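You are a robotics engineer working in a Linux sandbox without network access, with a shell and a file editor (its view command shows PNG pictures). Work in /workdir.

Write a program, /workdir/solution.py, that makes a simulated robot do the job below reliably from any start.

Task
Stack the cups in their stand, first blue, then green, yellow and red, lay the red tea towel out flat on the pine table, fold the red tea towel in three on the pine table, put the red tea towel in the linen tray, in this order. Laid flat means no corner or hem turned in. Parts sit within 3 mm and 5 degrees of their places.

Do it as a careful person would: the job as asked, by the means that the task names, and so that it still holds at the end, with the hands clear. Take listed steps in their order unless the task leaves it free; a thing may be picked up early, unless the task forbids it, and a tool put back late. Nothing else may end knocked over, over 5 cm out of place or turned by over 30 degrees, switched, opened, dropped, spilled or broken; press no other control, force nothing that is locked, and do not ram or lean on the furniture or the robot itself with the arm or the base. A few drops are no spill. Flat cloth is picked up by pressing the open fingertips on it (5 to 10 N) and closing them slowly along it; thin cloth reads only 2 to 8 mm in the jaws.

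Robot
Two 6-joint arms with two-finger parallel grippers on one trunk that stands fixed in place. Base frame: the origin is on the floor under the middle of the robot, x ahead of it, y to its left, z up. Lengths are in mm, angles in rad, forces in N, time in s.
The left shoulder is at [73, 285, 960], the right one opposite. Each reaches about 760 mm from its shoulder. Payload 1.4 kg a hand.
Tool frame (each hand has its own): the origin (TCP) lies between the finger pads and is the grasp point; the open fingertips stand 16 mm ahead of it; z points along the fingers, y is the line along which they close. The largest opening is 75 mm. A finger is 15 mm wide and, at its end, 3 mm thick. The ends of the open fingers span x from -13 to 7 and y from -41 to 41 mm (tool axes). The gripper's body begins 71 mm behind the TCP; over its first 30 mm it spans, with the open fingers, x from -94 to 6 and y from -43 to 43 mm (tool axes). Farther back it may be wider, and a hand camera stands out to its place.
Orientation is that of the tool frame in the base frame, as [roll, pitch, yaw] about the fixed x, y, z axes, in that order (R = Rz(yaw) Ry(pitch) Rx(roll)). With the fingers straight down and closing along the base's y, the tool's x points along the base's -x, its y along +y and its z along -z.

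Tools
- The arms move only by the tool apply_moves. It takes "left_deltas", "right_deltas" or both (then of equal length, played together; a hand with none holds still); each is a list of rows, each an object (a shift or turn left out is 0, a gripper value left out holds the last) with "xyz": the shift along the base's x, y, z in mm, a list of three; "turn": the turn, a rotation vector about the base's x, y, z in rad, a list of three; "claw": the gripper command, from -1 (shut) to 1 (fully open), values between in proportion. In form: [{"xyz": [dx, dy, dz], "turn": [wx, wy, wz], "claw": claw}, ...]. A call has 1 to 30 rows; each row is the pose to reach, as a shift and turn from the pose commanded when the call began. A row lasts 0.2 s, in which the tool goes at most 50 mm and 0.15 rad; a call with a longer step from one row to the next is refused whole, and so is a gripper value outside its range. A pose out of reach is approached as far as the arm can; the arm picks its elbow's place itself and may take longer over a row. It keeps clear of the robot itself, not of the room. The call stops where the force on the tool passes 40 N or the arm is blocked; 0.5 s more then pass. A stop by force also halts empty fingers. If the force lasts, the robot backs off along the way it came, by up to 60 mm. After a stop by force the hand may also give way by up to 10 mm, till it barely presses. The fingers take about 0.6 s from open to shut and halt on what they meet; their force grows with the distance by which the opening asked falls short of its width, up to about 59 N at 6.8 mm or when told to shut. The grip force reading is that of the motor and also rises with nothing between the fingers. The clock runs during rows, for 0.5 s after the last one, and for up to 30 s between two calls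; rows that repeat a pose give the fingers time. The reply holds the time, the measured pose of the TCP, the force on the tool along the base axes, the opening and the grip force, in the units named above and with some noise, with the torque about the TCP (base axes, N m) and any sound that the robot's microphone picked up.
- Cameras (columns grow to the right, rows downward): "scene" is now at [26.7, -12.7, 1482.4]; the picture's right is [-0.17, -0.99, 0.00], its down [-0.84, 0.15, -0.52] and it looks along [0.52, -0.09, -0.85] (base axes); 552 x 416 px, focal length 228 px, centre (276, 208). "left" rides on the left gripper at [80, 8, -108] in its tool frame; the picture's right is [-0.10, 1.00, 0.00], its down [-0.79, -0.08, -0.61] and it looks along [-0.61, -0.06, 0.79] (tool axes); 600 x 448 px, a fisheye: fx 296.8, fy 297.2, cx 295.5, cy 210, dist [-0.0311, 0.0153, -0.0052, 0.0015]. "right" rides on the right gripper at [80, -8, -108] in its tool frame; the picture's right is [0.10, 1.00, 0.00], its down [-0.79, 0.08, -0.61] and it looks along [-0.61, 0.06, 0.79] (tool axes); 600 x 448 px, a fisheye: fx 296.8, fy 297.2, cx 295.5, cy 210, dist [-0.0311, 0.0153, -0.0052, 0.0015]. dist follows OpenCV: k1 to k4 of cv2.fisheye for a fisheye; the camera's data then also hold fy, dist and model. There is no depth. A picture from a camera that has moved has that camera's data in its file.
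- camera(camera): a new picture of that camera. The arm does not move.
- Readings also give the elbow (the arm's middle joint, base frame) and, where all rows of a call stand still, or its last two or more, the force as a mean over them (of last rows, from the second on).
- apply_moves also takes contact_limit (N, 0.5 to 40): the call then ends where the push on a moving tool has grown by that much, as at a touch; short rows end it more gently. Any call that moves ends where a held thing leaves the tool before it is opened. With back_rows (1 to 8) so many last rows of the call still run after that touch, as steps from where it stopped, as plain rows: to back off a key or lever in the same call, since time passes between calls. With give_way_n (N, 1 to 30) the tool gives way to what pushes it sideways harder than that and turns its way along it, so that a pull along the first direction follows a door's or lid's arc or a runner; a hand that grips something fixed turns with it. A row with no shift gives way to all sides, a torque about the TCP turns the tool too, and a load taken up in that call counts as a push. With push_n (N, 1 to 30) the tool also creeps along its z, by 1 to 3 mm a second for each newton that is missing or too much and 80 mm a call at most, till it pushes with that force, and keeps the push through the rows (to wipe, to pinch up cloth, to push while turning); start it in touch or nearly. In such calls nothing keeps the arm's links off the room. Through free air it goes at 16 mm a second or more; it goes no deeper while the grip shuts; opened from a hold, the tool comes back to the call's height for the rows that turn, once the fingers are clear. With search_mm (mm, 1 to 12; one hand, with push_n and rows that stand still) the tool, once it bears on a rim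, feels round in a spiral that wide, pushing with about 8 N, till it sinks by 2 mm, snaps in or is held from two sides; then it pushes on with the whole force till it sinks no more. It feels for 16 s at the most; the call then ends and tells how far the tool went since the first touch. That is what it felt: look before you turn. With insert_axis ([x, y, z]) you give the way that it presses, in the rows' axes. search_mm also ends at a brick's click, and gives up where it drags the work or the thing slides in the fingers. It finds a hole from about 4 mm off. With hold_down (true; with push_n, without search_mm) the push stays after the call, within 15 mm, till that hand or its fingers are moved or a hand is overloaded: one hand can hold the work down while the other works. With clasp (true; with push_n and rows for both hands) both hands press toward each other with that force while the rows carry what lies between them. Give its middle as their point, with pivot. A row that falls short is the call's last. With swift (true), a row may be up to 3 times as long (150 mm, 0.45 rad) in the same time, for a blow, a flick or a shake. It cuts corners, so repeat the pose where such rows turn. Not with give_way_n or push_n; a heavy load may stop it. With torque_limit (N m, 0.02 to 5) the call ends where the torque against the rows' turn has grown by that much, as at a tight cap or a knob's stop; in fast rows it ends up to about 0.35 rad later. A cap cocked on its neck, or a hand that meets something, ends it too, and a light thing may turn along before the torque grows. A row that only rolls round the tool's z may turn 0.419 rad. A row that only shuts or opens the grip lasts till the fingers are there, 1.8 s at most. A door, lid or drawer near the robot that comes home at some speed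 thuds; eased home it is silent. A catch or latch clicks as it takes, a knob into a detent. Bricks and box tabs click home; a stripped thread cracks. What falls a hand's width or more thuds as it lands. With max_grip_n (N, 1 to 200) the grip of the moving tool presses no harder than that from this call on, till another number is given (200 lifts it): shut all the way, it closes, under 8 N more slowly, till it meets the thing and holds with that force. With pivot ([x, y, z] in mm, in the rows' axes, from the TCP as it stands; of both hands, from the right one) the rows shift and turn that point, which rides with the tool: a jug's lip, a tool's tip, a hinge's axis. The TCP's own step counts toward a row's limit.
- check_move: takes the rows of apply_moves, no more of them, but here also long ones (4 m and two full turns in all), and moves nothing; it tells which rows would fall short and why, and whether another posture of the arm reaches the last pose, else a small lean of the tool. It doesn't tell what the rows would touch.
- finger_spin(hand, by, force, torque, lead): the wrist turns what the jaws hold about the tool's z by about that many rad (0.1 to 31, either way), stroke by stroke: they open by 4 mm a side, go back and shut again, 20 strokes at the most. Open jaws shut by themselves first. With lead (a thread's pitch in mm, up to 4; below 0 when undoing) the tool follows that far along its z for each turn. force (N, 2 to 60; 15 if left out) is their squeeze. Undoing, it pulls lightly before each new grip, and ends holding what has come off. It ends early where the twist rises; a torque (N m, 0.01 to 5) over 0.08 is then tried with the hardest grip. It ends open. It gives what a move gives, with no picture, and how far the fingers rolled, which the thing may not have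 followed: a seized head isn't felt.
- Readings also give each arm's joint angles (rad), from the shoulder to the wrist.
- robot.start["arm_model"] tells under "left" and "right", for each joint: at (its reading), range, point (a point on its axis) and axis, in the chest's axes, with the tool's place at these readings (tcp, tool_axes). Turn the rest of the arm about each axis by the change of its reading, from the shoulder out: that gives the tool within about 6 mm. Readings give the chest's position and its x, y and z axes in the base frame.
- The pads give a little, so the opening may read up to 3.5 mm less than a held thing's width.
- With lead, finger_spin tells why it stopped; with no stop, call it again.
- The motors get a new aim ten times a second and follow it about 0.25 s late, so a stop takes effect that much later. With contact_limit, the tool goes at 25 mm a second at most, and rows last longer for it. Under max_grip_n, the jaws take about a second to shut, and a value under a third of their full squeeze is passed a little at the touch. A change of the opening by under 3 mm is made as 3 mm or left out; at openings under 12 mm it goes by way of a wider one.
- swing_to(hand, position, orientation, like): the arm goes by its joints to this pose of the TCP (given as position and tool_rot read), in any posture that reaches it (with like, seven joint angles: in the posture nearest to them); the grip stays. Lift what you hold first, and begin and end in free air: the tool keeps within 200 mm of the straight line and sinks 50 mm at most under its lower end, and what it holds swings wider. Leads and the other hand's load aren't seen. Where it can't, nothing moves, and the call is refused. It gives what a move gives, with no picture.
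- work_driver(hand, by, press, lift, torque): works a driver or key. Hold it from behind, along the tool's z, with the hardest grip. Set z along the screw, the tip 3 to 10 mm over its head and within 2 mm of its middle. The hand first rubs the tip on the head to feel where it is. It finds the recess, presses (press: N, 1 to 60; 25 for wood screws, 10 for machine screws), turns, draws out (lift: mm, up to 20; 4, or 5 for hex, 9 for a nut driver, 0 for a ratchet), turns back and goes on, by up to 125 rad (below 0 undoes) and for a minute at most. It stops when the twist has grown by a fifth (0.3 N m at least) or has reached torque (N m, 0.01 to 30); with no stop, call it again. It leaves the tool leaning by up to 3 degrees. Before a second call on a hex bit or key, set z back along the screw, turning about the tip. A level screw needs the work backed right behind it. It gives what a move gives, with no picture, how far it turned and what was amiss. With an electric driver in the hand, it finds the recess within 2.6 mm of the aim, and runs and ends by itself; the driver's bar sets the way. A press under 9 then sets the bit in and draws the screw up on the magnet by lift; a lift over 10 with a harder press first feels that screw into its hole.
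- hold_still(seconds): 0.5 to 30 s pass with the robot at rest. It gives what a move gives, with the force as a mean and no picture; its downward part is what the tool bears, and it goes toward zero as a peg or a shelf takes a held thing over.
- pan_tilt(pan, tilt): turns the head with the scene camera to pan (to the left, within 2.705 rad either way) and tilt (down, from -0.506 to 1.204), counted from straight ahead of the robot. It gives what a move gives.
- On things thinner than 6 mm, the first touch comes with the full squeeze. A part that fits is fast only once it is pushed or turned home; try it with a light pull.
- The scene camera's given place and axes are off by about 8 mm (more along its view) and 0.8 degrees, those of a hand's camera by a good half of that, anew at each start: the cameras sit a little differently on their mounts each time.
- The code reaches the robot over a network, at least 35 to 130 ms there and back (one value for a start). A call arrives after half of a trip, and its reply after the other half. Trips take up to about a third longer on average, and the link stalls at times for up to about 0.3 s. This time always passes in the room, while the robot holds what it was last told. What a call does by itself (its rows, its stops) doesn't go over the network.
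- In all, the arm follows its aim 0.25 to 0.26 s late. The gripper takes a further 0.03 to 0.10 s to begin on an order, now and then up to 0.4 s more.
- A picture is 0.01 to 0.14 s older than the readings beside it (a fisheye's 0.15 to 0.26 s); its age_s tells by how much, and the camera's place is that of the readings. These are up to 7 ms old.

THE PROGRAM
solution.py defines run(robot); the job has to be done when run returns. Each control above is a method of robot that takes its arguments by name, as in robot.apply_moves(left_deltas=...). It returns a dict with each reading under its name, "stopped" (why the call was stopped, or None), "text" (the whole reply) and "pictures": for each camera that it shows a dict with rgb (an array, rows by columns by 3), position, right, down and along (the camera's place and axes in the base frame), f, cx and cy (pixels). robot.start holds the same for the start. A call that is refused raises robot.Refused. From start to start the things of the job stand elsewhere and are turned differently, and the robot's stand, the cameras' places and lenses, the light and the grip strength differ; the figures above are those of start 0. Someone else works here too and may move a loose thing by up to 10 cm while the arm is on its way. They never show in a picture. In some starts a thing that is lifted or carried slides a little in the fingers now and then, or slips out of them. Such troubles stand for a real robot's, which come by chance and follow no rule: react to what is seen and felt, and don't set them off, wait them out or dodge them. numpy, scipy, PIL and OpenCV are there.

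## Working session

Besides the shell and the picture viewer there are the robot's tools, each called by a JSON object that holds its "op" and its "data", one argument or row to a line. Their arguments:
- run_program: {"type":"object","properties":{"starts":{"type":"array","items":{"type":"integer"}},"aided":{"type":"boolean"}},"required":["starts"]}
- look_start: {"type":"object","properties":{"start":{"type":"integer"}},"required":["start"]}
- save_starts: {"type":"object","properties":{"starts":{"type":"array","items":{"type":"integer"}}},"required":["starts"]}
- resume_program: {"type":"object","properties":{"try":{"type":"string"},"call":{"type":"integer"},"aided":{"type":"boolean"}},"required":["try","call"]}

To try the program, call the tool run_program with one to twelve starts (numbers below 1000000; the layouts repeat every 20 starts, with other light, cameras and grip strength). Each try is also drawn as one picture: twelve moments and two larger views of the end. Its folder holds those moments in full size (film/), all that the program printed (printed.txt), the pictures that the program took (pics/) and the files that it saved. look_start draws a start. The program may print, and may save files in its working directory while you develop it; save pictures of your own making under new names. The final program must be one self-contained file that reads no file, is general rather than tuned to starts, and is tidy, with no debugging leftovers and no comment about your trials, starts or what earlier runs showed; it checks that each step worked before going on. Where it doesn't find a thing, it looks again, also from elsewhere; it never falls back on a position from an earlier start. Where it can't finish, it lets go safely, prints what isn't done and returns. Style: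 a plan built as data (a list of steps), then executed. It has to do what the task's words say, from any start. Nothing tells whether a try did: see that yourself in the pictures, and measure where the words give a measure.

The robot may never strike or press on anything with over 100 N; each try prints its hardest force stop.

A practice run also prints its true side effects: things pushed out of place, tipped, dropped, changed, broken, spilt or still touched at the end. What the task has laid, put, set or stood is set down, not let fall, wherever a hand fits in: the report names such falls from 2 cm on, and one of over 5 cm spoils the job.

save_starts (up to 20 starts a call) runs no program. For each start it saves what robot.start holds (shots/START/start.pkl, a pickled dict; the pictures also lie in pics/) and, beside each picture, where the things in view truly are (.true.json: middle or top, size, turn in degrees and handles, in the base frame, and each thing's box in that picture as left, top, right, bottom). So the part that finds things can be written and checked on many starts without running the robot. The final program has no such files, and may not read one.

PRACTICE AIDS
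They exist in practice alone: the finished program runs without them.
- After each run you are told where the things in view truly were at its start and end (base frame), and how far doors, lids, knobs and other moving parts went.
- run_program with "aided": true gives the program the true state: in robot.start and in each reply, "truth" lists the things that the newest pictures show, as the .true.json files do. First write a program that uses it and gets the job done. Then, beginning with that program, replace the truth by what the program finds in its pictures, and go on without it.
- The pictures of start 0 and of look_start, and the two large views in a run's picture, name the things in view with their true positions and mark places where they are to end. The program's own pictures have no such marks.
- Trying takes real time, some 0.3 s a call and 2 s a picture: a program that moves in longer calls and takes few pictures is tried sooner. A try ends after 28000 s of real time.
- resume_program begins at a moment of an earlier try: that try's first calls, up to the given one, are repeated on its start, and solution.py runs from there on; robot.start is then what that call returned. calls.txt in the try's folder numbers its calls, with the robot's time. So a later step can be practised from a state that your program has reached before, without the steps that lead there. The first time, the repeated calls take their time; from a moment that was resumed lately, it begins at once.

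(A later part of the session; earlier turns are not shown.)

```bash
cd /workdir; cat src/i_pinching.py src/j_outline.py src/l_plan.py
```

```text
# ---------------------------------------------------------------- handling cloth

OTHER = {"left": "right", "right": "left"}
SIDE = {"left": 1, "right": -1}
FINGER_END = np.array([2.0, 0.0, 16.0])
TOUCH_Z = TABLE_Z + 6
JOINT_STIFFNESS = 1000 * np.array([80.0, 80.0, 80.0, 10.0, 10.0, 10.0])
HELD_OPENING, EASY_ELBOW = 0.8, 1.1
POSTURES = sorted((0.8 * toe ** 2 + lean ** 2, toe, lean)
                  for toe, lean in product(deg(np.arange(-96, 97, 6)), deg(np.arange(-24, 118, 3))))
PINCH_POSTURES = [(cost, toe, lean) for cost, toe, lean in POSTURES if abs(toe) < deg(55) and lean < deg(64)]


class Spot(NamedTuple):
    """A place for the fingertips. They close across the heading yaw; tilt swings them ahead of the robot."""
    point: np.ndarray
    yaw: float = 0.0
    tilt: float = 0.0

    def at(self, height):
        return self._replace(point=at_height(self.point, TOUCH_Z + height))

    def by(self, shift):
        return self._replace(point=self.point + shift)


def abreast(middle, span, yaw=0.0, toe=0.0, turn=0.0):
    """Spots for both hands side by side, facing yaw; each hand toes in, and both turn, by the angles given."""
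    across = heading(yaw + np.pi / 2)
    return {hand: Spot(middle + SIDE[hand] * span / 2 * across, yaw + turn - SIDE[hand] * toe) for hand in HANDS}


def elbow_room(hand, spots):
    """The way to the other hand, and how far this one may reach out along it."""
    if OTHER[hand] not in spots:
        return UP, np.inf
    gap = level(spots[OTHER[hand]].point - spots[hand].point)
    own, other = (hand_points(50.0) @ tool(spots[name].yaw).T @ unit(gap) for name in (hand, OTHER[hand]))
    return unit(gap), (length(gap) + own.max() + other.min()) / 2 - 9


class Pincher:
    """Takes hold of cloth and moves it."""

    def __init__(self, worker):
        self.worker, self.rig, self.arms = worker, worker.rig, worker.arms
        self.spots, self.holders = {}, set()
        self.heights = None

    def mind_room(self):
        self.heights = self.worker.room.heights({"towel"}, 8.0)
        self.heights[self.heights <= BOARD_TOP] = TABLE_Z - 8

    def posture(self, hand, spots, postures=POSTURES, margin=0.07):
        """Joint angles that put the fingertips on the hand's spot: as upright and as true to its heading
        as the room, the other hand and an easy bend of the elbow allow. None if there are none."""
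        point, yaw, tilt = spots[hand]
        way, room = elbow_room(hand, spots)
        points, least, best = hand_points(50.0), np.inf, None
        for cost, toe, lean in postures:
            if cost > least:
                break
            axes = rot([0, -tilt, 0]) @ tool(yaw + toe, lean)
            pose = point - axes @ FINGER_END + 5 * abs(np.sin(lean)) * UP, axes
            q = self.arms[hand].solve(pose)
            cost += 4 * max(EASY_ELBOW - q[2], 0) ** 2
            if (cost < least and joint_margin(q) > margin and ((carried(pose, points) - point) @ way).max() < room
                    and self.worker.fits(hand, pose, self.heights, points, 2.0, margin)):
                least, best = cost, q
        return best

    def can_pinch(self, hand, spots):
        return self.posture(hand, {**self.spots, **spots}, PINCH_POSTURES) is not None

    def on_floor(self, spot):
        return spot.at(self.worker.room.floor(spot.point) - TABLE_Z)

    def fingertips(self, hand):
        return carried(self.arms[hand].pose, FINGER_END)

    def joints(self, hand):
        """Joint angles for the hand's spot, or for one a little above it."""
        for rise in (0, 10, 20, 45):
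            q = self.posture(hand, {**self.spots, hand: self.spots[hand].by(rise * UP)})
            if q is not None:
                return q
        raise Slip("the %s hand cannot reach %s" % (hand, np.round(self.spots[hand].point)))

    def glide(self, *stages, step=22.0, opening=None, free=True):
        """Takes the fingertips along straight lines through the stages, each a spot for every hand."""
        tracks, before = {hand: [self.arms[hand].goal] for hand in stages[0]}, dict(self.spots)
        try:
            for stage in stages:
                parts = int(max(length(spot.point - self.spots[hand].point) for hand, spot in stage.items()) / 45) + 1
                first = dict(self.spots)
                for share in np.linspace(0, 1, parts + 1)[1:]:
                    self.spots.update({hand: Spot(*(a + share * (b - a) for a, b in zip(first[hand], spot)))
                                       for hand, spot in stage.items()})
                    goals = {hand: self.joints(hand) for hand in stage}
                    rows = max(max(length(forward(hand, q)[0] - forward(hand, tracks[hand][-1])[0]) / step,
                                   np.abs(q - tracks[hand][-1]).max() / (0.006 * step)) for hand, q in goals.items())
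                    for hand, q in goals.items():
                        tracks[hand] += list(np.linspace(tracks[hand][-1], q, max(round(rows), 1) + 1)[1:])
        except Slip:
            self.spots = before
            raise
        claws = None if opening is None else {hand: [claw_for(opening)] for hand in tracks}
        done = self.rig.follow({hand: track[1:] for hand, track in tracks.items()}, claws, free)
        if not done:
            self.spots.update({hand: self.spots[hand]._replace(point=self.fingertips(hand)) for hand in tracks})
        return done

    def carry(self, *stages, step=20.0):
        """A glide during which the cloth has to stay in the fingers."""
        for _ in range(3):
            done = self.glide(*stages, step=step, free=False)
            if self.holding(self.holders) != self.holders:
                break
            if done:
                return
            hand = min(stages[0])
            stages = stages[np.argmin([length(stage[hand].point - self.spots[hand].point) for stage in stages]):]
        raise Slip("the towel slipped")

    def moved(self, hands, shift):
        return {hand: self.spots[hand].by(shift) for hand in hands}

    def hover(self, spots):
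        """Brings the open hands to where their fingers point at the spots from a little way off."""
        self.spots.update({hand: spot.by(10 * UP) for hand, spot in spots.items()})
        poses = {hand: self.arms[hand].pose_at(self.joints(hand)) for hand in spots}
        poses = {hand: shifted(pose, 10 * UP - 85 * pose[1][:, 2]) for hand, pose in poses.items()}
        self.spots.update({hand: spots[hand]._replace(point=carried(pose, FINGER_END)) for hand, pose in poses.items()})
        self.rig.follow({hand: self.worker.route(hand, pose) for hand, pose in poses.items()}, {hand: [1.0] for hand in spots})

    def bear(self, hand, force, shifts):
        """Joint aims that take the goal through the shifts and press the fingertips down without
        letting them slide."""
        arm = self.arms[hand]
        track = [arm.solve(shifted(arm.pose_at(arm.goal), shift)) for shift in shifts]
        arm.goal = track[-1]
        give = jacobian(hand, arm.goal)[:3].T @ -UP / JOINT_STIFFNESS
        return [aim + part * give for aim, part in zip(arm.aims(track)[0], np.broadcast_to(force, len(track)))]

    def press(self, hands, force):
        """Presses the fingertips down on their spots, going deeper till the table is felt."""
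        for hand in hands:
            self.arms[hand].goal = self.joints(hand)
        done = self.rig.send({hand: self.bear(hand, force * np.linspace(0, 1, 4), np.zeros((4, 3))) for hand in hands})
        for _ in range(3):
            hands = [hand for hand in hands if self.arms[hand].force[2] < 0.55 * force]
            if not done or not hands:
                break
            done = self.rig.send({hand: self.bear(hand, force, [-3.5 * UP]) for hand in hands})
        return done

    def stroke(self, shifts, force, *openings):
        """Moves the pressing fingertips along the cloth, a row for each opening."""
        shares = np.linspace(0, 1, len(openings) + 1)[1:, None]
        self.spots.update({hand: self.spots[hand].by(shift) for hand, shift in shifts.items()})
        return self.rig.send({hand: self.bear(hand, force, shares * shift) for hand, shift in shifts.items()},
                             {hand: [claw_for(opening) for opening in openings] for hand in shifts})

    def work_fingers(self, hands, *openings):
        return self.rig.call([{hand: (self.arms[hand].aim, claw_for(opening)) for hand in hands} for opening in openings], {})

    def pinch(self, spots, opening, force, feeds=None):
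        """Presses the fingertips on the cloth, shuts them and lifts them a little. While it shuts,
        a hand moves along its feed, so that one finger leaves the cloth under it where it is."""
        self.glide({hand: spot.by(55 * UP) for hand, spot in spots.items()}, opening=opening)
        pressed = self.glide({hand: spot.by(8 * UP) for hand, spot in spots.items()}, step=13.0, free=False)
        self.spots.update(spots)
        pressed = self.press(spots, force if pressed else force / 2)
        trace("pressed", *[err(self.rig, hand) for hand in spots])
        if not (pressed and feeds and self.stroke({hand: feeds[hand] * opening / 2 for hand in spots}, force, 0.0, 0.0)):
            self.work_fingers(spots, 0.0)
        trace("pinched", *[err(self.rig, hand) for hand in spots])
        for _ in range(2):
            if self.glide({hand: self.spots[hand].at(30) for hand in spots}, step=12.0, free=False):
                break
        self.holders |= self.holding(spots)
        for hand in spots: trace("PINCH", hand, opening, force, bool(feeds), "roll %.0f lean %.0f elbow %.2f" % (np.degrees(self.arms[hand].q[5]), np.degrees(np.arccos(-self.arms[hand].pose[1][2, 2])), self.arms[hand].q[2]), self.arms[hand].opening)

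    def holding(self, hands):
        return {hand for hand in hands if self.arms[hand].opening > HELD_OPENING}

    def rise(self, hands):
        self.holders -= set(hands)
        self.glide(self.moved(hands, 25 * UP), self.moved(hands, 90 * UP), step=18.0, free=False)

    def let_go(self, hands, opening=40.0):
        self.work_fingers(hands, opening / 2, opening)
        self.rise(hands)

    def smooth_out(self, ways, opening, force):
        """Lets go with the fingertips on the table, so that the outer finger draws the pleat out."""
        self.spots.update({hand: self.on_floor(self.spots[hand]) for hand in ways})
        self.press(ways, force)
        trace("smooth", *[err(self.rig, hand) for hand in ways])
        openings = np.linspace(0, opening, 5)
        if not self.stroke({hand: way * opening / 2 for hand, way in ways.items()}, force, *openings[1:]):
            self.work_fingers(ways, opening)
        trace("smoothed", *[err(self.rig, hand) for hand in ways])
        self.rise(ways)

    def park(self, hands=HANDS):
        self.spots = {hand: spot for hand, spot in self.spots.items() if hand not in hands}
        self.worker.park(hands)

    def span(self):
        return length(self.spots["left"].point - self.spots["right"].point)

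    def stretch(self, most):
        """Parts the hands till the cloth between them pulls; returns how far apart they then are."""
        while True:
            across = unit(self.spots["left"].point - self.spots["right"].point)
            apart = length(self.fingertips("left") - self.fingertips("right"))
            trace("stretch", self.span(), apart, self.arms["left"].opening, self.arms["right"].opening)
            if self.span() - apart > 14 or self.span() > most:
                return apart
            self.carry({hand: self.spots[hand].by(13 * SIDE[hand] * across) for hand in HANDS}, step=14.0)


# ---------------------------------------------------------------- the towel as it lies

TOWEL_HALF = np.array([225.0, 150.0])
CLOTH_Z, PLAN_STEP, BORDER_STEP = TABLE_Z + 2, 2.0, 3.0


def disc(radius):
    size = 2 * int(round(radius / PLAN_STEP)) + 1
    return cv2.getStructuringElement(cv2.MORPH_ELLIPSE, (size, size))


class Outline:
    """The towel from above, as one picture shows it. size is the share of its full area that it covers."""

    def __init__(self, view, area, hidden=()):
        self.grid = area.grid(PLAN_STEP)
        seen = view.look(clear_of(view, hidden), self.grid) > 0.99
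        red = blur(view.look(redness(view).astype(np.float32), self.grid), 0.7) * seen
        red = red > np.clip(0.27 * np.percentile(red, 99), 0.09, 0.22)
        solid = cv2.morphologyEx(red.astype(np.uint8), cv2.MORPH_OPEN, disc(2))
        self.mask = largest(cv2.morphologyEx(solid, cv2.MORPH_CLOSE, disc(12)))
        self.size = self.mask.sum() * PLAN_STEP ** 2 / (4 * TOWEL_HALF.prod())
        self.points = self.grid[self.mask]
        self.border = self.trace_border() if self.size > 0.004 else None

    def trace_border(self):
        cells = max(cv2.findContours(self.mask.astype(np.uint8), cv2.RETR_EXTERNAL, cv2.CHAIN_APPROX_NONE)[0], key=len)[:, 0]
        points = ndimage.gaussian_filter1d(self.grid[cells[:, 1], cells[:, 0]], 1.0, 0, mode="wrap")
        way = np.r_[0, np.cumsum(length(np.diff(points, axis=0)))]
        return np.array([np.interp(np.arange(0, way[-1], BORDER_STEP), way, values) for values in points.T]).T

    def extreme(self, way, near=None, reach=50.0):
        """The point of the border that lies farthest along a way, of those near a point; or None."""
        border = self.border if near is None else self.border[length(level(self.border - near)) < reach]
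        if not len(border):
            return None
        depth = border @ way
        return border[depth > depth.max() - 1.5].mean(0)

    def around(self, point, radius=60.0):
        return self.points[length(level(self.points - point)) < radius]

    def angle(self, tip, radius=60.0):
        """The angle that the cloth fills round a point of the border."""
        return 2 * len(self.around(tip, radius)) * (PLAN_STEP / radius) ** 2

    def inmost(self):
        """Points of the towel, those deepest within its outline first."""
        depth = ndimage.distance_transform_edt(self.mask)[::6, ::6]
        return self.grid[::6, ::6][depth > 0][np.argsort(-depth[depth > 0])]

    def rectangle(self):
        """The smallest rectangle round the towel, its x along the side that points ahead."""
        centre, sides, angle = cv2.minAreaRect(self.border[:, :2].astype(np.float32))
        quarters = int(round(angle / 90))
        return Slab(np.array(centre), deg(angle - 90 * quarters), np.roll(sides, quarters) / 2 + PLAN_STEP / 2, CLOTH_Z)

    def shortfall(self, half):
        """How far the border is from a rectangle of the given size, where it is so most."""
        fitted = self.rectangle()
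        rim = Slab(fitted.centre, fitted.yaw, half, CLOTH_Z)
        gaps = cdist(rim.world(rim.rim(4.0, 0.0)[0]), self.border)
        return float(max(gaps.min(1).max(), gaps.min(0).max()))


# ---------------------------------------------------------------- the plan

class Step(NamedTuple):
    """A part of the job. Its action checks its own result. After a mishap, clear sets down what is
    held and takes the hands away; redo names the step from which the work can be taken up again."""
    name: str
    action: Callable
    clear: Callable = None
    redo: str = None


def make_plan(worker):
    launderer = Launderer(worker)
    stacker = Stacker(worker, launderer.shift_aside)
    spread = "lay the towel out flat"
    return [Step("find the things on the table", worker.calibrate),
            *[Step("stack the %s cup" % colour, partial(stacker.stack, colour), stacker.clear) for colour in CUP_CHROMA],
            Step(spread, launderer.spread, launderer.put_down),
            Step("fold the towel in three", launderer.fold, launderer.put_down, spread),
            Step("put the towel in the tray", launderer.put_away, launderer.put_down, spread)]


def attempt(name, action):
    """Does an action; returns what went wrong, or None."""
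    try:
        action()
    except Exception as trouble:
        print("Could not %s: %s" % (name, trouble))
        trace("TROUBLE", name, trouble, "" if isinstance(trouble, Failure) else _tb.format_exc())
        return trouble
    trace("DONE", name)
    return None


def execute(plan, setbacks=4):
    """Does the steps in their order; returns the names of those that are left undone."""
    names, index = [step.name for step in plan], 0
    while index < len(plan):
        step = plan[index]
        trouble = attempt(step.name, step.action)
        if trouble is None:
            index += 1
            continue
        stuck = step.clear and attempt("clear the hands", step.clear)
        if stuck or not (isinstance(trouble, Slip) and step.redo and setbacks):
            break
        index, setbacks = names.index(step.redo), setbacks - 1
    return names[index:]


def run(robot):
    undone = execute(make_plan(Worker(robot)))
    print("Not done: " + "; ".join(undone) if undone else "The job is done.")
```

```bash
cd /workdir; cat src/a_geometry.py src/e_room.py src/f_motion.py
```

```text
"""Stack four cups in their stand, then spread, fold and put away a tea towel.

Lengths are in mm and angles in rad. "World" poses are the robot's readings corrected by a
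calibration that the program makes against the table at the start of the job.
"""
from dataclasses import dataclass, field, replace
from functools import lru_cache, partial, wraps
from itertools import combinations, product
from typing import Callable, NamedTuple

import cv2
import numpy as np
from scipy import ndimage
from scipy.optimize import least_squares
from scipy.spatial.distance import cdist
from scipy.spatial.transform import Rotation

HANDS = ("left", "right")
UP = np.array([0.0, 0.0, 1.0])
deg = np.radians


class Failure(Exception):
    """A step could not be done."""


class Slip(Failure):
    """A thing was not where it was thought to be, or did not stay in the fingers; worth another try."""


# ---------------------------------------------------------------- geometry

def rot(vector):
    return cv2.Rodrigues(np.asarray(vector, float))[0]


def rot_z(angle):
    return rot([0.0, 0.0, angle])


def turn_of(matrix):
    return Rotation.from_matrix(matrix).as_rotvec()


def wrap(angle):
    return (angle + np.pi) % (2 * np.pi) - np.pi


def unit(vector):
    vector = np.asarray(vector, float)
    return vector / (np.linalg.norm(vector, axis=-1, keepdims=True) + 1e-12)


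def length(vector):
    return np.linalg.norm(vector, axis=-1)


def level(vector):
    return np.asarray(vector, float) * [1, 1, 0]


def heading(angle):
    return np.array([np.cos(angle), np.sin(angle), 0.0])


def bearing(vector):
    return float(np.arctan2(vector[1], vector[0]))


def at_height(point, z):
    return np.array([point[0], point[1], z], float)


def tool(yaw, lean=0.0):
    """Tool axes with the fingers down, swung by lean towards the heading yaw (camera behind)."""
    return rot_z(yaw) @ rot([0.0, -lean, 0.0]) @ np.diag([-1.0, 1.0, -1.0])


def between(a, b, share):
    """The pose that lies the given share of the way from pose a to pose b."""
    return a[0] + share * (b[0] - a[0]), rot(share * turn_of(b[1] @ a[1].T)) @ a[1]


# ---------------------------------------------------------------- arm kinematics

SHOULDER = {"left": np.array([60.0, 300.0, 960.0]), "right": np.array([60.0, -300.0, 960.0])}
SHOULDER_OUT, UPPER_ARM, FOREARM, FOREARM_BEND = 20.0, 264.0, 252.2, 0.2402
WRIST, HAND_ALONG, HAND_ACROSS = 73.9, 166.4, 44.0
JOINT_LOW = np.array([-2.58, -1.536, 0.42, -1.536, -1.536, -2.059])
JOINT_HIGH = np.array([2.58, 2.059, 3.054, 1.536, 1.536, 2.059])
JOINT_FRICTION = np.array([0.0067, 0.012, 0.012, 0.010, 0.007, 0.006])
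SHOULDER_PLAY = 0.0027


def chain(hand, q):
    """Points on the six joint axes, those axes, and the tool's position and axes."""
    out, side = heading(q[0]), heading(q[0] + np.pi / 2)

    def link(angle):
        return np.sin(angle) * out + np.cos(angle) * UP

    pitch = q[1] + q[2] + q[3]
    shoulder = SHOULDER[hand] + SHOULDER_OUT * out
    elbow = shoulder + UPPER_ARM * link(q[1])
    wrist = elbow + FOREARM * link(q[1] + q[2] - FOREARM_BEND)
    centre = wrist + WRIST * link(pitch)
    level = link(pitch + np.pi / 2)
    z = np.cos(q[4]) * link(pitch) + np.sin(q[4]) * side
    across = np.cos(q[4]) * side - np.sin(q[4]) * link(pitch)
    x = np.cos(q[5]) * level + np.sin(q[5]) * across
    y = np.cos(q[5]) * across - np.sin(q[5]) * level
    points = np.array([SHOULDER[hand], shoulder, elbow, wrist, centre, centre])
    axes = np.array([UP, side, side, side, -level, z])
    return points, axes, centre + HAND_ALONG * z + HAND_ACROSS * x, np.array([x, y, z]).T


def forward(hand, q):
    return chain(hand, q)[2:]


def jacobian(hand, q):
    points, axes, position, _ = chain(hand, q)
    return np.vstack([np.cross(axes, position - points).T, axes.T])


def inverse(hand, position, axes):
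    """Joint angles for a tool pose; past the arm's reach the elbow angle runs out of range."""
    centre = position - HAND_ALONG * axes[:, 2] - HAND_ACROSS * axes[:, 0] - SHOULDER[hand]
    yaw = bearing(centre)
    x, _, z = (rot_z(-yaw) @ axes).T
    pitch = np.arctan2(z[0], z[2]) % (2 * np.pi)
    out = np.hypot(centre[0], centre[1]) - SHOULDER_OUT - WRIST * np.sin(pitch)
    up = centre[2] - WRIST * np.cos(pitch)
    cosine = (out ** 2 + up ** 2 - UPPER_ARM ** 2 - FOREARM ** 2) / (2 * UPPER_ARM * FOREARM)
    bend = np.arccos(np.clip(cosine, -1, 1))
    lift = np.arctan2(out, up) - np.arctan2(FOREARM * np.sin(bend), UPPER_ARM + FOREARM * np.cos(bend))
    level = np.array([np.cos(pitch), 0.0, -np.sin(pitch)])
    swing = np.arcsin(np.clip(z[1], -1, 1))
    across = np.array([-z[1] * np.sin(pitch), np.cos(swing), -z[1] * np.cos(pitch)])
    elbow = bend + FOREARM_BEND
    return np.array([yaw, lift, elbow - max(cosine - 1, 0), pitch - lift - elbow, swing,
                     np.arctan2(x @ across, x @ level)])


def joint_margin(q):
    return float(min((q - JOINT_LOW).min(), (JOINT_HIGH - q).min()))


# ---------------------------------------------------------------- free space

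CELL, HEAP_TOP = 4.0, 84.0
MOUNT_FRONT, MOUNT_TOP, ROOM_LEFT = 140.0, 925.0, 660.0
CUP_HULL = np.vstack([rings(((12, 0), (22, 0), (27, 7), (27, 46), (14, 46)), 36), HANDLE_LINE + [2.5, 0, 2.5]])


@lru_cache(maxsize=None)
def hand_points(opening):
    """Points all over the hand, in tool axes."""
    points = np.vstack([lattice(part, 10.0) for part in gripper_parts(opening)])
    return points[np.unique(np.round(points / 5), axis=0, return_index=True)[1]]


def carried(pose, points):
    return pose[0] + points @ pose[1].T


def cloth_mask(view):
    """1 where the picture shows red things, the towel's pale stripes included."""
    red = cv2.morphologyEx((redness(view) > 0.2).astype(np.float32), cv2.MORPH_OPEN, np.ones((2, 2), np.uint8))
    size = 15 if view.fisheye else 7
    return cv2.morphologyEx(red, cv2.MORPH_CLOSE, cv2.getStructuringElement(cv2.MORPH_ELLIPSE, (size, size)))


class Room:
    """Where the things on the table are, and the space that they leave for the hands.

    cups holds the loose cups; stacked tells, for those in the stand, the gap that the handle is in."""

    def __init__(self, table):
        self.table, self.board, self.tray, self.stand = table, None, None, None
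        self.cups, self.stacked = {}, {}
        self.grid = Slab(np.array([450.0, 0.0]), 0.0, np.array([500.0, 850.0]), TABLE_Z).grid(CELL)
        self.heap = np.zeros(self.grid.shape[:2])

    def seat(self, gap, height):
        """A cup on the stand's axis with its handle in the given gap between the wires."""
        return Body(at_height(self.stand.position, TABLE_Z + height), rot_z(self.stand.yaw + gap * np.pi / 2))

    def pile(self):
        return {colour: self.seat(gap, seat_height(storey)) for storey, (colour, gap) in enumerate(self.stacked.items())}

    def all_cups(self):
        return {**self.cups, **self.pile()}

    def move_stand(self, stand):
        """Takes over a new place of the stand, unless it only repeats what closer looks have shown."""
        old = self.stand or stand
        turn = wrap(4 * (stand.yaw - old.yaw)) / 4
        moved = length(level(stand.position - old.position)) > 7 or abs(turn) > deg(10)
        self.stand = Body(stand.position, rot_z(old.yaw + turn)) if moved else old

    def cells(self, points):
        index = np.round((points[..., :2] - self.grid[0, 0, :2]) / CELL).astype(int)
        return tuple(np.moveaxis(np.clip(index, 0, np.array(self.heap.shape) - 1), -1, 0))

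    def floor(self, points):
        """Height of the table, the board or the tray's floor under points."""
        on_board, in_tray = (slab is not None and slab.outside(points) < 0 for slab in (self.board, self.tray))
        return np.where(on_board, BOARD_TOP, np.where(in_tray, TRAY_FLOOR, TABLE_Z))

    def heights(self, without=(), margin=8.0, wary=False):
        """Map of how high things stand, each widened by the margin; with wary, wherever the stand
        may have been moved to counts as taken."""
        heights = np.where(self.table.outside(self.grid) < 0, self.floor(self.grid), 0.0)
        heights[self.table.local(self.grid)[..., 0] > TABLE_HALF[0] + 10] = 2000
        heights[self.grid[..., 1] > ROOM_LEFT] = 2000
        heights[(self.grid[..., 0] < MOUNT_FRONT) & (np.abs(self.grid[..., 1]) < 400)] = MOUNT_TOP
        if self.tray and "tray" not in without:
            outside = self.tray.outside(self.grid)
            heights[outside < 6] = np.where(outside > -14, TRAY_TOP, TRAY_FLOOR)[outside < 6]
        if "towel" not in without:
            heights = np.maximum(heights, np.where(self.heap > 0, TABLE_Z + self.heap, 0))
        solids = [cup.world(CUP_HULL) for colour, cup in self.cups.items() if colour not in without]
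        if self.stand and "stand" not in without:
            solids += [cup.world(CUP_HULL) for cup in self.pile().values()]
            near = length(level(self.grid - self.stand.position)) < (STAND_RADIUS + 100 if wary else STAND_RADIUS - 2)
            heights[near] = np.maximum(heights[near], TABLE_Z + max(STAND_HEIGHT, seat_height(len(self.stacked)) + 7))
        for points in solids:
            np.maximum.at(heights, self.cells(points), points[:, 2])
        reach = int(round(margin / CELL))
        return cv2.dilate(heights, cv2.getStructuringElement(cv2.MORPH_ELLIPSE, (2 * reach + 1,) * 2))

    def clearance(self, heights, points):
        """How far the points stay above everything."""
        return float((points[..., 2] - heights[self.cells(points)]).min())

    def find_heap(self, views):
        """Carves the towel's heap out of the views, as a map of heights."""
        layers, on_table = np.arange(4.0, HEAP_TOP, 8.0), self.table.outside(self.grid) < 30
        red, seen = np.zeros((2, len(layers), on_table.sum()))
        for view in views:
            clear, cloth = clear_of(view, [cup.world(CUP_HULL) for cup in self.all_cups().values()]), cloth_mask(view)
            for index, height in enumerate(layers):
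                pixels = view.project(self.grid[on_table] + height * UP)
                shown = sample(clear, pixels) > 0.99
                red[index] += shown * sample(cloth, pixels)
                seen[index] += shown
        self.heap[:] = 0
        self.heap[on_table] = (((red > 0.8 * seen) & (seen >= 2)) * (layers[:, None] + 4)).max(0)
        self.heap *= largest(ndimage.binary_opening(self.heap > 0, iterations=2))


def largest(mask):
    """The largest connected part of a mask, its holes filled."""
    labels, count = ndimage.label(mask)
    if not count:
        return mask > 0
    return ndimage.binary_fill_holes(labels == 1 + np.bincount(labels.ravel())[1:].argmax())


# ---------------------------------------------------------------- motion

ROW_SHIFT, ROW_TURN, CALL_ROWS = 48.0, 0.145, 30


def reading(reply, hand):
    return (np.array(reply[hand + "_position"], float),
            Rotation.from_euler("xyz", reply[hand + "_tool_rot"]).as_matrix())


class Arm:
    """One arm's state. Joint angles are as read; poses are in the world."""

    def __init__(self, hand, reply, calibration):
        self.hand, self.calibration = hand, calibration
        self.aim = reading(reply, hand)
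        self.lag = {1: JOINT_FRICTION.copy(), -1: -JOINT_FRICTION}
        self.claw = 1.0
        self.yaw = inverse(hand, *self.aim)[0]
        self.read(reply)
        self.goal = self.q

    def drag(self, motor, play):
        """The arm follows the shoulder's upright joint only once the play in it is used up."""
        self.yaw = np.clip(self.yaw, motor - play, motor + play)

    def read(self, reply):
        self.reading = reading(reply, self.hand)
        self.q = inverse(self.hand, *self.reading)
        self.drag(self.q[0], SHOULDER_PLAY)
        self.q[0] = self.yaw
        self.opening = float(reply[self.hand + "_opening"])
        self.force = np.array(reply[self.hand + "_contact_force"], float)

    def pose_at(self, q):
        return self.calibration.pose(self.hand, q)

    @property
    def pose(self):
        return self.pose_at(self.q)

    def solve(self, pose):
        return self.calibration.readings(self.hand, pose)

    def reaches(self, pose, margin=0.03):
        return joint_margin(self.solve(pose)) > margin

    def line(self, poses, step):
        """Joint angles along straight lines through the poses, from where the arm was last sent."""
        track, last = [], self.pose_at(self.goal)
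        for pose in poses:
            count = max(length(pose[0] - last[0]) / step, length(turn_of(pose[1] @ last[1].T)) * 250 / step)
            track += [self.solve(between(last, pose, t)) for t in np.linspace(0, 1, int(count) + 2)[1:]]
            last = pose
        return track

    def aims(self, track):
        """Joint aims that make the joints follow the track in spite of their friction."""
        aims, at, way = [], self.q.copy(), np.zeros(6)
        lead = inverse(self.hand, *self.aim) - self.q
        for q in track:
            moves = np.abs(q - at) > 0.0006
            way = np.where(moves, np.sign(q - at), way)
            at = np.where(moves, q, at)
            lead = np.where(way > 0, self.lag[1], np.where(way < 0, self.lag[-1], lead))
            aims.append(np.clip(at + lead, JOINT_LOW - [0, 0, 0.1, 0, 0, 0] + 0.004, JOINT_HIGH - 0.004))
        return aims, way

    def learn(self, way):
        """Updates each joint's lag from where it came to rest."""
        lag = inverse(self.hand, *self.aim) - self.q
        for sign in (1, -1):
            change = np.where(way == sign, np.clip(lag - self.lag[sign], -0.015, 0.015), 0)
            self.lag[sign] = np.clip(self.lag[sign] + change, -0.06, 0.06)
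            self.lag[-sign] = self.lag[-sign] + 0.5 * change
        middle = (self.lag[1] + self.lag[-1]) / 2
        half = np.clip((self.lag[1] - self.lag[-1]) / 2, 0.4 * JOINT_FRICTION, 2.2 * JOINT_FRICTION)
        self.lag = {1: middle + half, -1: middle - half}


class Rig:
    """The robot: moves in world poses and takes calibrated pictures."""

    def __init__(self, robot):
        self.robot = robot
        self.calibration = Calibration()
        self.arms = {hand: Arm(hand, robot.start, self.calibration) for hand in HANDS}
        self.stopped = None

    def read(self, reply):
        for arm in self.arms.values():
            arm.read(reply)
        self.stopped = reply["stopped"]

    def look(self, name):
        picture = self.robot.camera(camera=name)["pictures"][name]
        return self.calibration.finish(View(name, picture, self.arms.get(name)))

    def send(self, aims, claws=None, **options):
        """Plays lists of joint aims, one list for each hand that moves. False if it was cut short."""
        count = max(map(len, aims.values()))
        poses = {h: [self.arms[h].aim] + [forward(h, a[min(i, len(a) - 1)]) for i in range(count)]
                 for h, a in aims.items()}
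        rows = []
        for i in range(count):
            parts = max(max(length(p[i + 1][0] - p[i][0]) / ROW_SHIFT,
                            length(turn_of(p[i + 1][1] @ p[i][1].T)) / ROW_TURN) for p in poses.values())
            for share in np.linspace(0, 1, int(parts) + 2)[1:]:
                rows.append({h: (between(p[i], p[i + 1], share),
                                 claws[h][min(i, len(claws[h]) - 1)] if claws and h in claws else None)
                             for h, p in poses.items()})
        for first in range(0, len(rows), CALL_ROWS):
            if not self.call(rows[first:first + CALL_ROWS], options):
                return False
        return True

    def call(self, rows, options):
        deltas = {}
        for hand in rows[0]:
            for row in rows:
                self.arms[hand].drag(inverse(hand, *row[hand][0])[0], JOINT_FRICTION[0])
            position, axes = self.arms[hand].aim
            deltas[hand + "_deltas"] = [
                {"xyz": (pose[0] - position).tolist(), "turn": turn_of(pose[1] @ axes.T).tolist(),
                 **({} if claw is None else {"claw": float(claw)})} for pose, claw in (row[hand] for row in rows)]
        self.read(self.robot.apply_moves(**deltas, **options))
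        short = False
        for hand, (pose, claw) in rows[-1].items():
            arm = self.arms[hand]
            arm.aim, arm.claw = pose, arm.claw if claw is None else claw
            short = short or np.abs(inverse(hand, *pose) - arm.q).max() > 0.2
        if self.stopped or short:
            for hand in rows[0]:
                self.resume(self.arms[hand])
        return not (self.stopped or short)

    def resume(self, arm):
        """After a stop the robot's own aim is unknown: a swing to where the arm is sets it anew."""
        position, axes = arm.reading
        arm.aim, arm.goal = (position, axes), arm.q
        stopped = self.stopped
        try:
            self.read(self.robot.swing_to(hand=arm.hand, position=position.tolist(),
                                          orientation=Rotation.from_matrix(axes).as_euler("xyz").tolist()))
        except self.robot.Refused:
            pass
        self.stopped = stopped

    def follow(self, tracks, claws=None, free=True):
        """Moves along joint tracks; free tells that nothing but friction holds the hands back."""
        planned = {hand: self.arms[hand].aims(track + track[-1:]) for hand, track in tracks.items()}
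        for hand, track in tracks.items():
            self.arms[hand].goal = track[-1]
        done = self.send({hand: aims for hand, (aims, _) in planned.items()}, claws)
        if done and free:
            for hand, (_, way) in planned.items():
                self.arms[hand].learn(way)
        return done

    def move(self, hand, *poses, step=28.0, claw=None, free=True):
        """Straight lines through the poses, step mm a row."""
        return self.follow({hand: self.arms[hand].line(poses, step)}, None if claw is None else {hand: [claw]}, free)

    def settle(self, hand, tolerance=1.2, tries=3):
        """Corrects what friction left between the arm and its goal."""
        arm = self.arms[hand]
        for _ in range(tries):
            (position, axes), (goal, goal_axes) = arm.pose, arm.pose_at(arm.goal)
            if length(position - goal) < tolerance and length(turn_of(axes @ goal_axes.T)) < 0.008 * tolerance:
                return
            self.follow({hand: [arm.goal]})
```

```bash
cd /workdir; cat src/g_worker.py; cat dev/sumt.py dev/pics.py dev/load.py
```

```text
# ---------------------------------------------------------------- looking round and getting about

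SURVEY = (((300, -330, 1000), 0, 15), ((340, -290, 875), 0, 25), ((330, -300, 1120), 0, 40), ((470, -300, 990), 0, 48),
          ((390, -260, 975), 55, 20), ((370, -380, 975), -50, 15), ((300, -170, 975), 20, 0), ((255, -290, 975), 0, 0))
OUTLOOKS = ((0, 0, 0), (10, 60, 35), (-30, -50, 60))
PARK = ((250, -450, 980), -35, 12)
LIMB = 42.0 * np.array([[0, 0, -1], [0.8, 0, -0.6], [-0.8, 0, -0.6], [0, 0.8, -0.6], [0, -0.8, -0.6]])


def sided(hand, position, yaw, lean):
    """A pose given for the right hand, in degrees, or its mirror image for the left."""
    side = 1 if hand == "right" else -1
    return np.array(position, float) * [1, side, 1], tool(side * deg(yaw), deg(lean))


def shifted(pose, shift):
    return pose[0] + shift, pose[1]


def within_limits(q):
    return np.clip(q, JOINT_LOW + 0.04, JOINT_HIGH - 0.04)


def joint_line(hand, start, end):
    way = length(forward(hand, end)[0] - forward(hand, start)[0])
    return list(np.linspace(start, end, int(max(np.abs(end - start).max() / 0.11, way / 36)) + 2)[1:])


class Worker:
    """Keeps track of the room and takes the hands through it."""

    def __init__(self, robot):
        self.rig = Rig(robot)
        self.arms = self.rig.arms
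        self.room = None

    def tour(self, poses, outlook):
        """Pictures of both hands' cameras from poses that lie above everything on the table,
        moved by the outlook, and last one of the scene camera with the hands parked."""
        views = []
        for pose in [(np.add(position, outlook), yaw, lean) for position, yaw, lean in poses] + [PARK]:
            goals = {hand: within_limits(arm.solve(sided(hand, *pose))) for hand, arm in self.arms.items()}
            self.rig.follow({hand: joint_line(hand, self.arms[hand].goal, q) for hand, q in goals.items()})
            views += [self.rig.look(hand) for hand in HANDS]
        return views + [self.rig.look("scene")]

    def calibrate(self):
        """Finds the table, corrects arms and cameras against it, and takes stock of what is on it."""
        self.rig.read(self.rig.robot.pan_tilt(pan=0.0, tilt=1.02))
        for outlook in OUTLOOKS:
            views = self.tour(SURVEY, outlook)
            table = best_rectangle(views[-1], views[-1].features(), np.array([510.0, 0.0]), (420, 720), TABLE_HALF,
                                   TABLE_Z, deg(np.arange(-8, 8.1, 1)))
            agree = self.rig.calibration.solve(views, table)
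            trace("AGREE", *agree.values())
            if min(agree.values()) > 0.2:
                break
        else:
            raise Failure("the cameras do not agree on the table")
        self.room = Room(table)
        if self.take_stock(views):
            self.search(OUTLOOKS[::-1])

    def take_stock(self, views):
        """Finds all things in the views of a tour; returns the names of those that are not seen."""
        room, table = self.room, self.room.table
        room.board = find_board(views[-1], table) or room.board
        tray = first(find_tray(view, table, 0.7 if view.fisheye else 0.4) for view in views[::-1])
        room.tray = tray or room.tray
        cups = {colour: find_cup(colour, views, table) for colour in CUP_CHROMA if colour not in room.stacked}
        stand = find_stand(views, table, [cup.world(CUP_BODY) for cup in cups.values() if cup], list(room.stacked))
        if stand:
            room.move_stand(stand)
            for colour in list(cups)[:1]:
                if shows_cup(views, colour, room.seat(0, seat_height(len(room.stacked))).position):
                    room.stacked[colour] = min(range(4), key=lambda gap: room.seat(gap, 0).axes[0, 0])
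                    del cups[colour]
        room.cups = {colour: cup for colour, cup in cups.items() if cup}
        room.find_heap(views)
        for colour, cup in room.cups.items(): trace("found", colour, cup, cup.sure)
        trace("STOCK", room.stand, list(room.stacked))
        things = {"tray": tray, "stand": stand, **{colour + " cup": cup for colour, cup in cups.items()}}
        return [name for name, thing in things.items() if thing is None]

    def search(self, outlooks=OUTLOOKS):
        """Finds all things anew, looking from other places too where one of them is not seen."""
        for outlook in outlooks:
            self.park()
            missing = self.take_stock(self.tour(SURVEY[3:], outlook))
            if not missing:
                return
        raise Failure("not to be seen: " + ", ".join(missing))

    def stand_moves(self, view):
        """None if the scene camera shows the stand in its place, else the spots where it may be now."""
        room = self.room
        spots = stand_spots([view], room.table, list(room.stacked))
        trace("standspots", np.array([spot - room.stand.position for spot in spots]))
        return None if any(length(level(spot - room.stand.position)) < 18 for spot in spots) else spots

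    def all_in_place(self):
        """Whether the scene camera shows the loose cups, the heap and the stand where they are thought to be."""
        room, view = self.room, self.rig.look("scene")
        room.board = find_board(view, room.table) or room.board
        heap = room.grid[room.heap > 0] + room.heap[room.heap > 0][:, None] / 2 * UP
        return (all([shows_cup([view], colour, cup.position, 0.42) for colour, cup in room.cups.items()])
                and view.look(cloth_mask(view), heap).sum() > 0.7 * len(heap) and self.stand_moves(view) is None)

    def follow_stock(self, view):
        """Follows, with the scene camera, the tray, the board and the pile of cups."""
        room = self.room
        room.tray = find_tray(view, room.table, 0.85) or room.tray
        room.board = find_board(view, room.table) or room.board
        spots = self.stand_moves(view)
        if room.stacked and spots:
            room.move_stand(replace(room.stand, position=spots[0]))

    def body_points(self, hand, q, points):
        """World points of the hand, of what it holds (points, in tool axes) and of the forearm."""
        elbow, wrist, centre = chain(hand, q)[0][2:5] + self.rig.calibration.shift[hand]
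        arm = np.vstack([np.linspace(centre, wrist, 4), np.linspace(wrist, elbow, 10)])
        return np.vstack([carried(self.arms[hand].pose_at(q), points), (arm[:, None] + LIMB).reshape(-1, 3)])

    def fits(self, hand, pose, heights, points, gap=4.0, margin=0.07):
        """Whether the hand reaches a pose and has room there."""
        q = self.arms[hand].solve(pose)
        return joint_margin(q) > margin and self.room.clearance(heights, self.body_points(hand, q, points)) > gap

    def route(self, hand, pose, without=(), load=None, wary=True):
        """Joint track that rises, crosses as low as is clear, and comes down on the pose."""
        arm = self.arms[hand]
        heights, points = self.room.heights(without, 16.0, wary), hand_points(75.0)
        points = points if load is None else np.vstack([points, load])
        ends = arm.pose_at(arm.goal), pose
        for top in np.arange(min(end[0][2] for end in ends), 1150, 12.0):
            lifts = [[within_limits(arm.solve((at_height(position, z), axes)))
                      for z in np.linspace(position[2], max(position[2], top), int(max(top - position[2], 0) / 24) + 2)]
                     for position, axes in ends]
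            across = [lifts[0][-1]] + joint_line(hand, lifts[0][-1], lifts[1][-1])
            fine = np.linspace(across[0], across[-1], 3 * len(across))
            if all(self.room.clearance(heights, self.body_points(hand, q, points)) > 12 for q in fine):
                return lifts[0][1:] + across + lifts[1][::-1]
        raise Failure("no free way for the %s hand" % hand)

    def travel(self, hand, pose, claw=None, **options):
        if not self.rig.follow({hand: self.route(hand, pose, **options)}, None if claw is None else {hand: [claw]}):
            raise Slip("the %s hand was stopped on its way" % hand)

    def park(self, hands=HANDS):
        """Takes the open hands out of the scene camera's view of the table."""
        for _ in range(3):
            away = [hand for hand in hands if length(self.arms[hand].pose[0] - sided(hand, *PARK)[0]) > 30]
            if away:
                self.rig.follow({hand: self.route(hand, sided(hand, *PARK)) for hand in away}, {hand: [1.0] for hand in away})

    def grip(self, hand, claw):
        """Works the fingers with the arm at rest; returns the opening."""
        self.rig.call([{hand: (self.arms[hand].aim, claw)}] * 3, {})
        return self.arms[hand].opening
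import sys,glob,re
for d in sorted(glob.glob('/workdir/runs/%s_*'%sys.argv[1])):
    out=[]
    try: L=open(d+'/trace.txt').read().splitlines()
    except: continue
    for l in L:
        p=l.split()
        if len(p)<3: continue
        if p[2]=='SURVEY':
            m=re.search(r'TRUE (\S+)',l); out.append('[%s:%s]'%(p[0],m.group(1)[-3:] if m else p[3]))
        elif p[2]=='PINCH': out.append(p[3][0].upper()+('%.0f'%float(p[-1]) if float(p[-1])>0.8 else 'x'))
        elif p[2]=='DIAGONAL': out.append('D%.0f'%float(p[3]))
        elif p[2] in('SLIP','FAIL'): out.append('<%s %s>'%(p[0],' '.join(p[3:])[:40]))
        elif p[2]=='[stopped]' and 'force' in l: out.append('!F%s'%p[0])
        elif p[2]=='DO': out.append('{%s}'%p[3])
    print(d.split('start')[-1],' '.join(out))
# pics.py run cols scale [first last] : montage of the program's pictures (scene ones cropped and enlarged)
import sys,glob,cv2
sys.path.insert(0,'/workdir/dev')
from mont import mont
run=sys.argv[1]; cols=int(sys.argv[2]); sc=float(sys.argv[3]); fs=sorted(glob.glob('/workdir/runs/%s*/pics/*.png'%run))
if len(sys.argv)>4: fs=fs[int(sys.argv[4]):int(sys.argv[5]) if len(sys.argv)>5 and sys.argv[5]!='-' else None]
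if len(sys.argv)>6: fs=[f for f in fs if sys.argv[6] in f]
ims=[]
for f in fs:
    im=cv2.imread(f)
    if 'scene' in f: im=cv2.resize(im[60:284,126:426],None,fx=2,fy=2,interpolation=cv2.INTER_CUBIC)
    ims.append(im)
mont(ims,cols,'/workdir/view/m.png',sc,[f.split('/')[-1][:-4] for f in fs]); print(len(fs))
import glob,sys
sys.path.insert(0,'/workdir/dev')
for _f in sorted(glob.glob('/workdir/src/*.py')): exec(compile(open(_f).read(),_f,'exec'))
import pickle,json,time
from mont import mont
np.set_printoptions(precision=2,suppress=True,linewidth=200)
def read_pose(r,h): return np.array(r[h+'_position'],float),Rotation.from_euler('xyz',r[h+'_tool_rot']).as_matrix()
def dots(im,px,col=(255,255,0),s=1,o=(0,0),r=1):
    for u in (np.asarray(px).reshape(-1,2)-o+.5)*s-.5:
        if np.all(np.abs(u)<5000): cv2.circle(im,tuple(np.round(u*8).astype(int)),int(r*8),col,-1,cv2.LINE_AA,3)
def crop(v,c,w,s):
    x,y=np.clip(np.round(c),0,[599,447]).astype(int); im=cv2.copyMakeBorder(v.rgb[...,::-1],w,w+60,w,w+60,0)[y:y+2*w,x:x+2*w]
    return cv2.resize(im,None,fx=s,fy=s,interpolation=cv2.INTER_CUBIC),(x-w,y-w)
TR=[]; LOUD=[False]
def trace(*a):
    TR.append(a)
    if LOUD[0]: print(*[('%s y%.0f t%.1f m%.2f'%(x.position.round(1),np.degrees(x.yaw),np.degrees(x.tilt),x.match) if isinstance(x,Body) else x) for x in a if not isinstance(x,View)])
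def read_log(run):
    import os
    if os.path.exists('/workdir/runs/%s/log.pkl'%run): return pickle.load(open('/workdir/runs/%s/log.pkl'%run,'rb'))
    f=open('/workdir/runs/%s/log.pk2'%run,'rb'); log=[]
    while True:
        try: e=pickle.load(f)
        except Exception: return log
        if e[0]>len(log): log=[None]*(e[0]-len(log))+log
        log.append(e[1:])
def load_views(run,upto=None):
    """all pictures of a logged run as uncalibrated Views (with .truth, .idx)"""
    log=read_log(run); V=[]; arms=None
    for i,e in enumerate(log):
        if e is None: continue
        n,kw,r=e
        if arms is None: cal=Calibration(); arms={h:Arm(h,r,cal) for h in HANDS}
        if 'left_position' in r:
            for h in HANDS:
                a=arms[h]
                for row in kw.get(h+'_deltas',[]): a.drag(inverse(h,a.aim[0]+row['xyz'],rot(row['turn'])@a.aim[1])[0],JOINT_FRICTION[0])
                if kw.get(h+'_deltas'): a.aim=(a.aim[0]+row['xyz'],rot(row['turn'])@a.aim[1])
                a.read(r)
                if n=='swing_to' and kw['hand']==h: a.aim=a.reading
            last=r
        for name,p in r.get('pictures',{}).items():
            if upto is not None and i not in upto: continue
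            v=View(name,p,arms.get(name))
            v.truth=r.get('truth'); v.idx=i; v.last=last; V.append(v)
    return log,V
def truth_of(V,name):
    for v in V:
        t=[t for t in v.truth or [] if name in t['name']]
        if t: return t
def cal_views(run,upto=None):
    log,V=load_views(run,upto); cal=Calibration(); c,t=pickle.load(open('/workdir/runs/%s/cal2.pkl'%run,'rb')); cal.__dict__.update(c)
    for v in V: cal.finish(v)
    return log,{v.idx:v for v in V},cal,Slab(**t)
```

```bash
cd /workdir; python3 dev/sumt.py 031; for s in 100 102 103 104 105 106 111 113 116 119; do echo $s; grep -E "DONE|TROUBLE|END" runs/031_start$s/trace.txt | cut -c1-150 | tr '\n' ';'; echo; done
```

```text
100 [154:.22] L4 [166:.25] R3 [176:.25] L3 D492 [196:.49] {toward} L3 R2 [216:.66] {away} L2 R2 [234:.00] [235:.00] L2 R2 [255:.37] [256:.37] L4 [274:.35]
102 <71 the blue cup does not go into the stand> <114 the blue cup does not go into the stand> <156 the blue cup does not go into the stand> <198 the blue cup does not go into the stand> <241 the blue cup does not go into the stand> <284 the blue cup does not go into the stand> [310:.19] L3 <362 the blue cup does not go into the stand> <409 the blue cup does not go into the stand> <453 the blue cup does not go into the stand> <496 the blue cup does not go into the stand> <540 the blue cup does not go into the stand> [565:.13] L7 [577:.14] <577 the right hand has no room to pinch> [578:.14] L3 [590:.27] R3 [600:.27] L2 D467 [619:.44] {toward} <622 the towel is not where it was> [627:.44] {toward} L2 R3 <639 time limit>
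103 <136 the right hand was stopped on its way> <180 the green cup is not where it was> <222 the green cup is not where it was> <264 the green cup is not where it was> <306 the green cup is not where it was> <348 the green cup is not where it was> <390 the green cup is not where it was> <432 the green cup is not where it was> <474 the green cup is not where it was> <516 the green cup is not where it was> <558 the green cup is not where it was> <600 the green cup is not where it was> <642 the green cup is not where it was> [663:.21] L4 [675:.23] R2 [686:.22] L3 D365 [702:.18] R4 D343 [718:.18] L3 D364 <731 no two opposite corners were found> [737:.19] L4 [749:.29] R3 [759:.19] L5 D343 <773 time limit>
104 <96 the blue cup does not go into the stand> <148 the green cup is not where it was> [257:.20] L8 [269:.28] R3 [279:.25] L2 D491 [299:.43] {toward} L2 R2 [317:.54] {away} L2 R3 [336:.93] {toward} L3 R2 [354:.54] {away} L3 R2 [372:.94] {toward} L2 R2 [390:.56] {away} L3 R2 [408:.95] L2 [420:.25] R3 [430:.24] L3 D376 [447:.29] R3 D410 [464:.46] {toward} Lx R2 L3 <495 the towel slipped> [501:.36] {toward} L4 R3 [519:.43] Lx Lx Lx <545 the fingers do not catch the towel> [549:.43] Lx Lx Lx <577 the fingers do not catch the towel> [581:.43] Lx Lx <599 time limit>
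105 <103 the blue cup does not go into the stand> [245:.24] L3 [257:.22] R5 [267:.21] L3 D418 [284:.34] L4 [296:.24] R3 [306:.22] L4 D415 [323:.35] {toward} L2 R3 [342:.70] {away} L2 R3 [361:.00] [362:.00] L2 R2 [382:.37] [383:.37] L4 [401:.33]
106 <148 the red cup is not where it was> [193:.23] L4 [205:.22] R3 [215:.30] L2 D491 [235:.32] L4 [247:.25] R3 [258:.18] L3 D436 [276:.46] {toward} L2 R2 [293:.61] {away} L3 R2 [312:.00] [313:.00] L3 R2 [333:.37] [334:.37] L4 [351:.33]
111 [166:.21] L4 [178:.23] R2 [189:.24] L2 D401 [206:.44] L8 <219 the towel slipped> [223:.38] {toward} <226 the towel is not where it was> [230:.38] {toward} L7 R4 !F247 !F250 !F253 <255 the towel slipped> [261:.24] L8 [273:.27] R3 [283:.17] Lx Lx Lx Lx <338 the fingers do not catch the towel> [348:.26] L4 [360:.19] R3 [370:.25] L2 D352 [386:.25] R2 D465 [405:.49] {toward} Lx R2 Lx L2 [444:.50] {away} L7 R2 [464:.76] {toward} L2 R2 [485:.52] {away} L8 R2 <503 the right hand cannot reach [645. -52. 7>
113 <92 the blue cup does not go into the stand> <121 the blue cup is not where it was> <148 the blue cup is not where it was> <175 the blue cup is not where it was> <202 the blue cup is not where it was> <229 the blue cup is not where it was> <343 the red cup does not go into the stand> [387:.20] L4 [399:.23] R2 [409:.23] L3 D468 [428:.30] L3 [440:.27] R2 [450:.25] L3 D486 [470:.44] {toward} L2 R2 [489:.62] {away} L3 R2 [508:.98] {toward} L3 R3 [525:.52] {away} L2 R2 [543:.96] {toward} L2 R2 [560:.54] {away} L2 R3 [579:.98] L2 [591:.22] R2 [601:.24] L3 D438 [619:.40] {toward} <624 time limit>
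116 <69 the green cup is not where it was> [176:.21] L4 [188:.24] R2 [198:.30] L2 D484 [218:.50] {toward} L2 R2 [236:.64] {away} L2 R2 [254:.00] [255:.00] L2 R2 [275:.42] [276:.42] L5 [293:.39]
119 <159 the yellow cup is not where it was> <225 the red cup is not seen on its seat> [284:.23] L4 [296:.24] Rx Rx Rx Rx <336 the fingers do not catch the towel> [340:.24] L4 [352:.16] Rx Rx Rx Rx <392 the fingers do not catch the towel> [396:.17] L5 [408:.16] <408 the right hand has no room to pinch> [409:.16] L5 [421:.16] <421 the right hand has no room to pinch> [422:.16] L8 [434:.17] <434 the right hand has no room to pinch> [435:.17] L8 [447:.18] <447 the right hand has no room to pinch> [448:.18] L8 [460:.17] <460 the right hand has no room to pinch> [461:.17] L9 [473:.19] <473 the right hand has no room to pinch> [474:.19] L6 [486:.20] <486 the right hand has no room to pinch> [487:.20] L11 [499:.29] R3 [509:.25] L2 D433 [527:.48] {toward} L2 R4 [547:.43] {away} L2 R3 [566:.82] {toward} L2 R9 [584:.40] {away} L3 R3 <594 time limit>
100
29 26s DONE find the things on the table;75 134s DONE stack the blue cup;109 189s DONE stack the green cup;130 222s DONE stack the yellow cup;153 258s DONE stack the red cup;234 450s DONE lay the towel out flat;255 488s DONE fold the towel in three;274 530s DONE put the towel in the tray;274 530s END MB 284 cpu 53.99;
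102
29 28s DONE find the things on the table;564 965s TROUBLE stack the blue cup the blue cup could not be stacked ;564 965s DONE clear the hands;639 1156s END MB 282 cpu 116.33;
103
29 27s DONE find the things on the table;73 135s DONE stack the blue cup;662 877s TROUBLE stack the green cup the green cup could not be stacked ;662 877s DONE clear the hands;773 1152s END MB 282 cpu 155.89;
104
29 25s DONE find the things on the table;140 244s DONE stack the blue cup;203 345s DONE stack the green cup;224 378s DONE stack the yellow cup;256 431s DONE stack the red cup;599 1152s END MB 281 cpu 90.86;
105
29 26s DONE find the things on the table;149 245s DONE stack the blue cup;181 304s DONE stack the green cup;224 377s DONE stack the yellow cup;244 410s DONE stack the red cup;361 695s DONE lay the towel out flat;382 732s DONE fold the towel in three;401 774s DONE put the towel in the tray;401 774s END MB 282 cpu 71.45;
106
29 26s DONE find the things on the table;79 137s DONE stack the blue cup;98 171s DONE stack the green cup;130 231s DONE stack the yellow cup;192 322s DONE stack the red cup;312 609s DONE lay the towel out flat;333 651s DONE fold the towel in three;351 691s DONE put the towel in the tray;351 691s END MB 299 cpu 62.11;
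111
29 28s DONE find the things on the table;64 112s DONE stack the blue cup;97 176s DONE stack the green cup;128 239s DONE stack the yellow cup;165 306s DONE stack the red cup;504 1057s TROUBLE lay the towel out flat the right hand cannot reach [645. -52. 771.] ;505 1059s TROUBLE clear the hands the right hand cannot reach [645. -52. 771.] ;505 1059s END MB 282 cpu 87.54;
113
29 26s DONE find the things on the table;272 398s DONE stack the blue cup;304 458s DONE stack the green cup;323 492s DONE stack the yellow cup;386 586s DONE stack the red cup;624 1151s END MB 283 cpu 112.2;
116
29 26s DONE find the things on the table;51 86s DONE stack the blue cup;110 188s DONE stack the green cup;142 250s DONE stack the yellow cup;175 310s DONE stack the red cup;254 500s DONE lay the towel out flat;275 542s DONE fold the towel in three;293 583s DONE put the towel in the tray;293 583s END MB 281 cpu 58.72;
119
29 27s DONE find the things on the table;79 139s DONE stack the blue cup;153 250s DONE stack the green cup;199 319s DONE stack the yellow cup;283 421s TROUBLE stack the red cup not to be seen: stand ;283 421s DONE clear the hands;594 1154s END MB 287 cpu 97.38;
```

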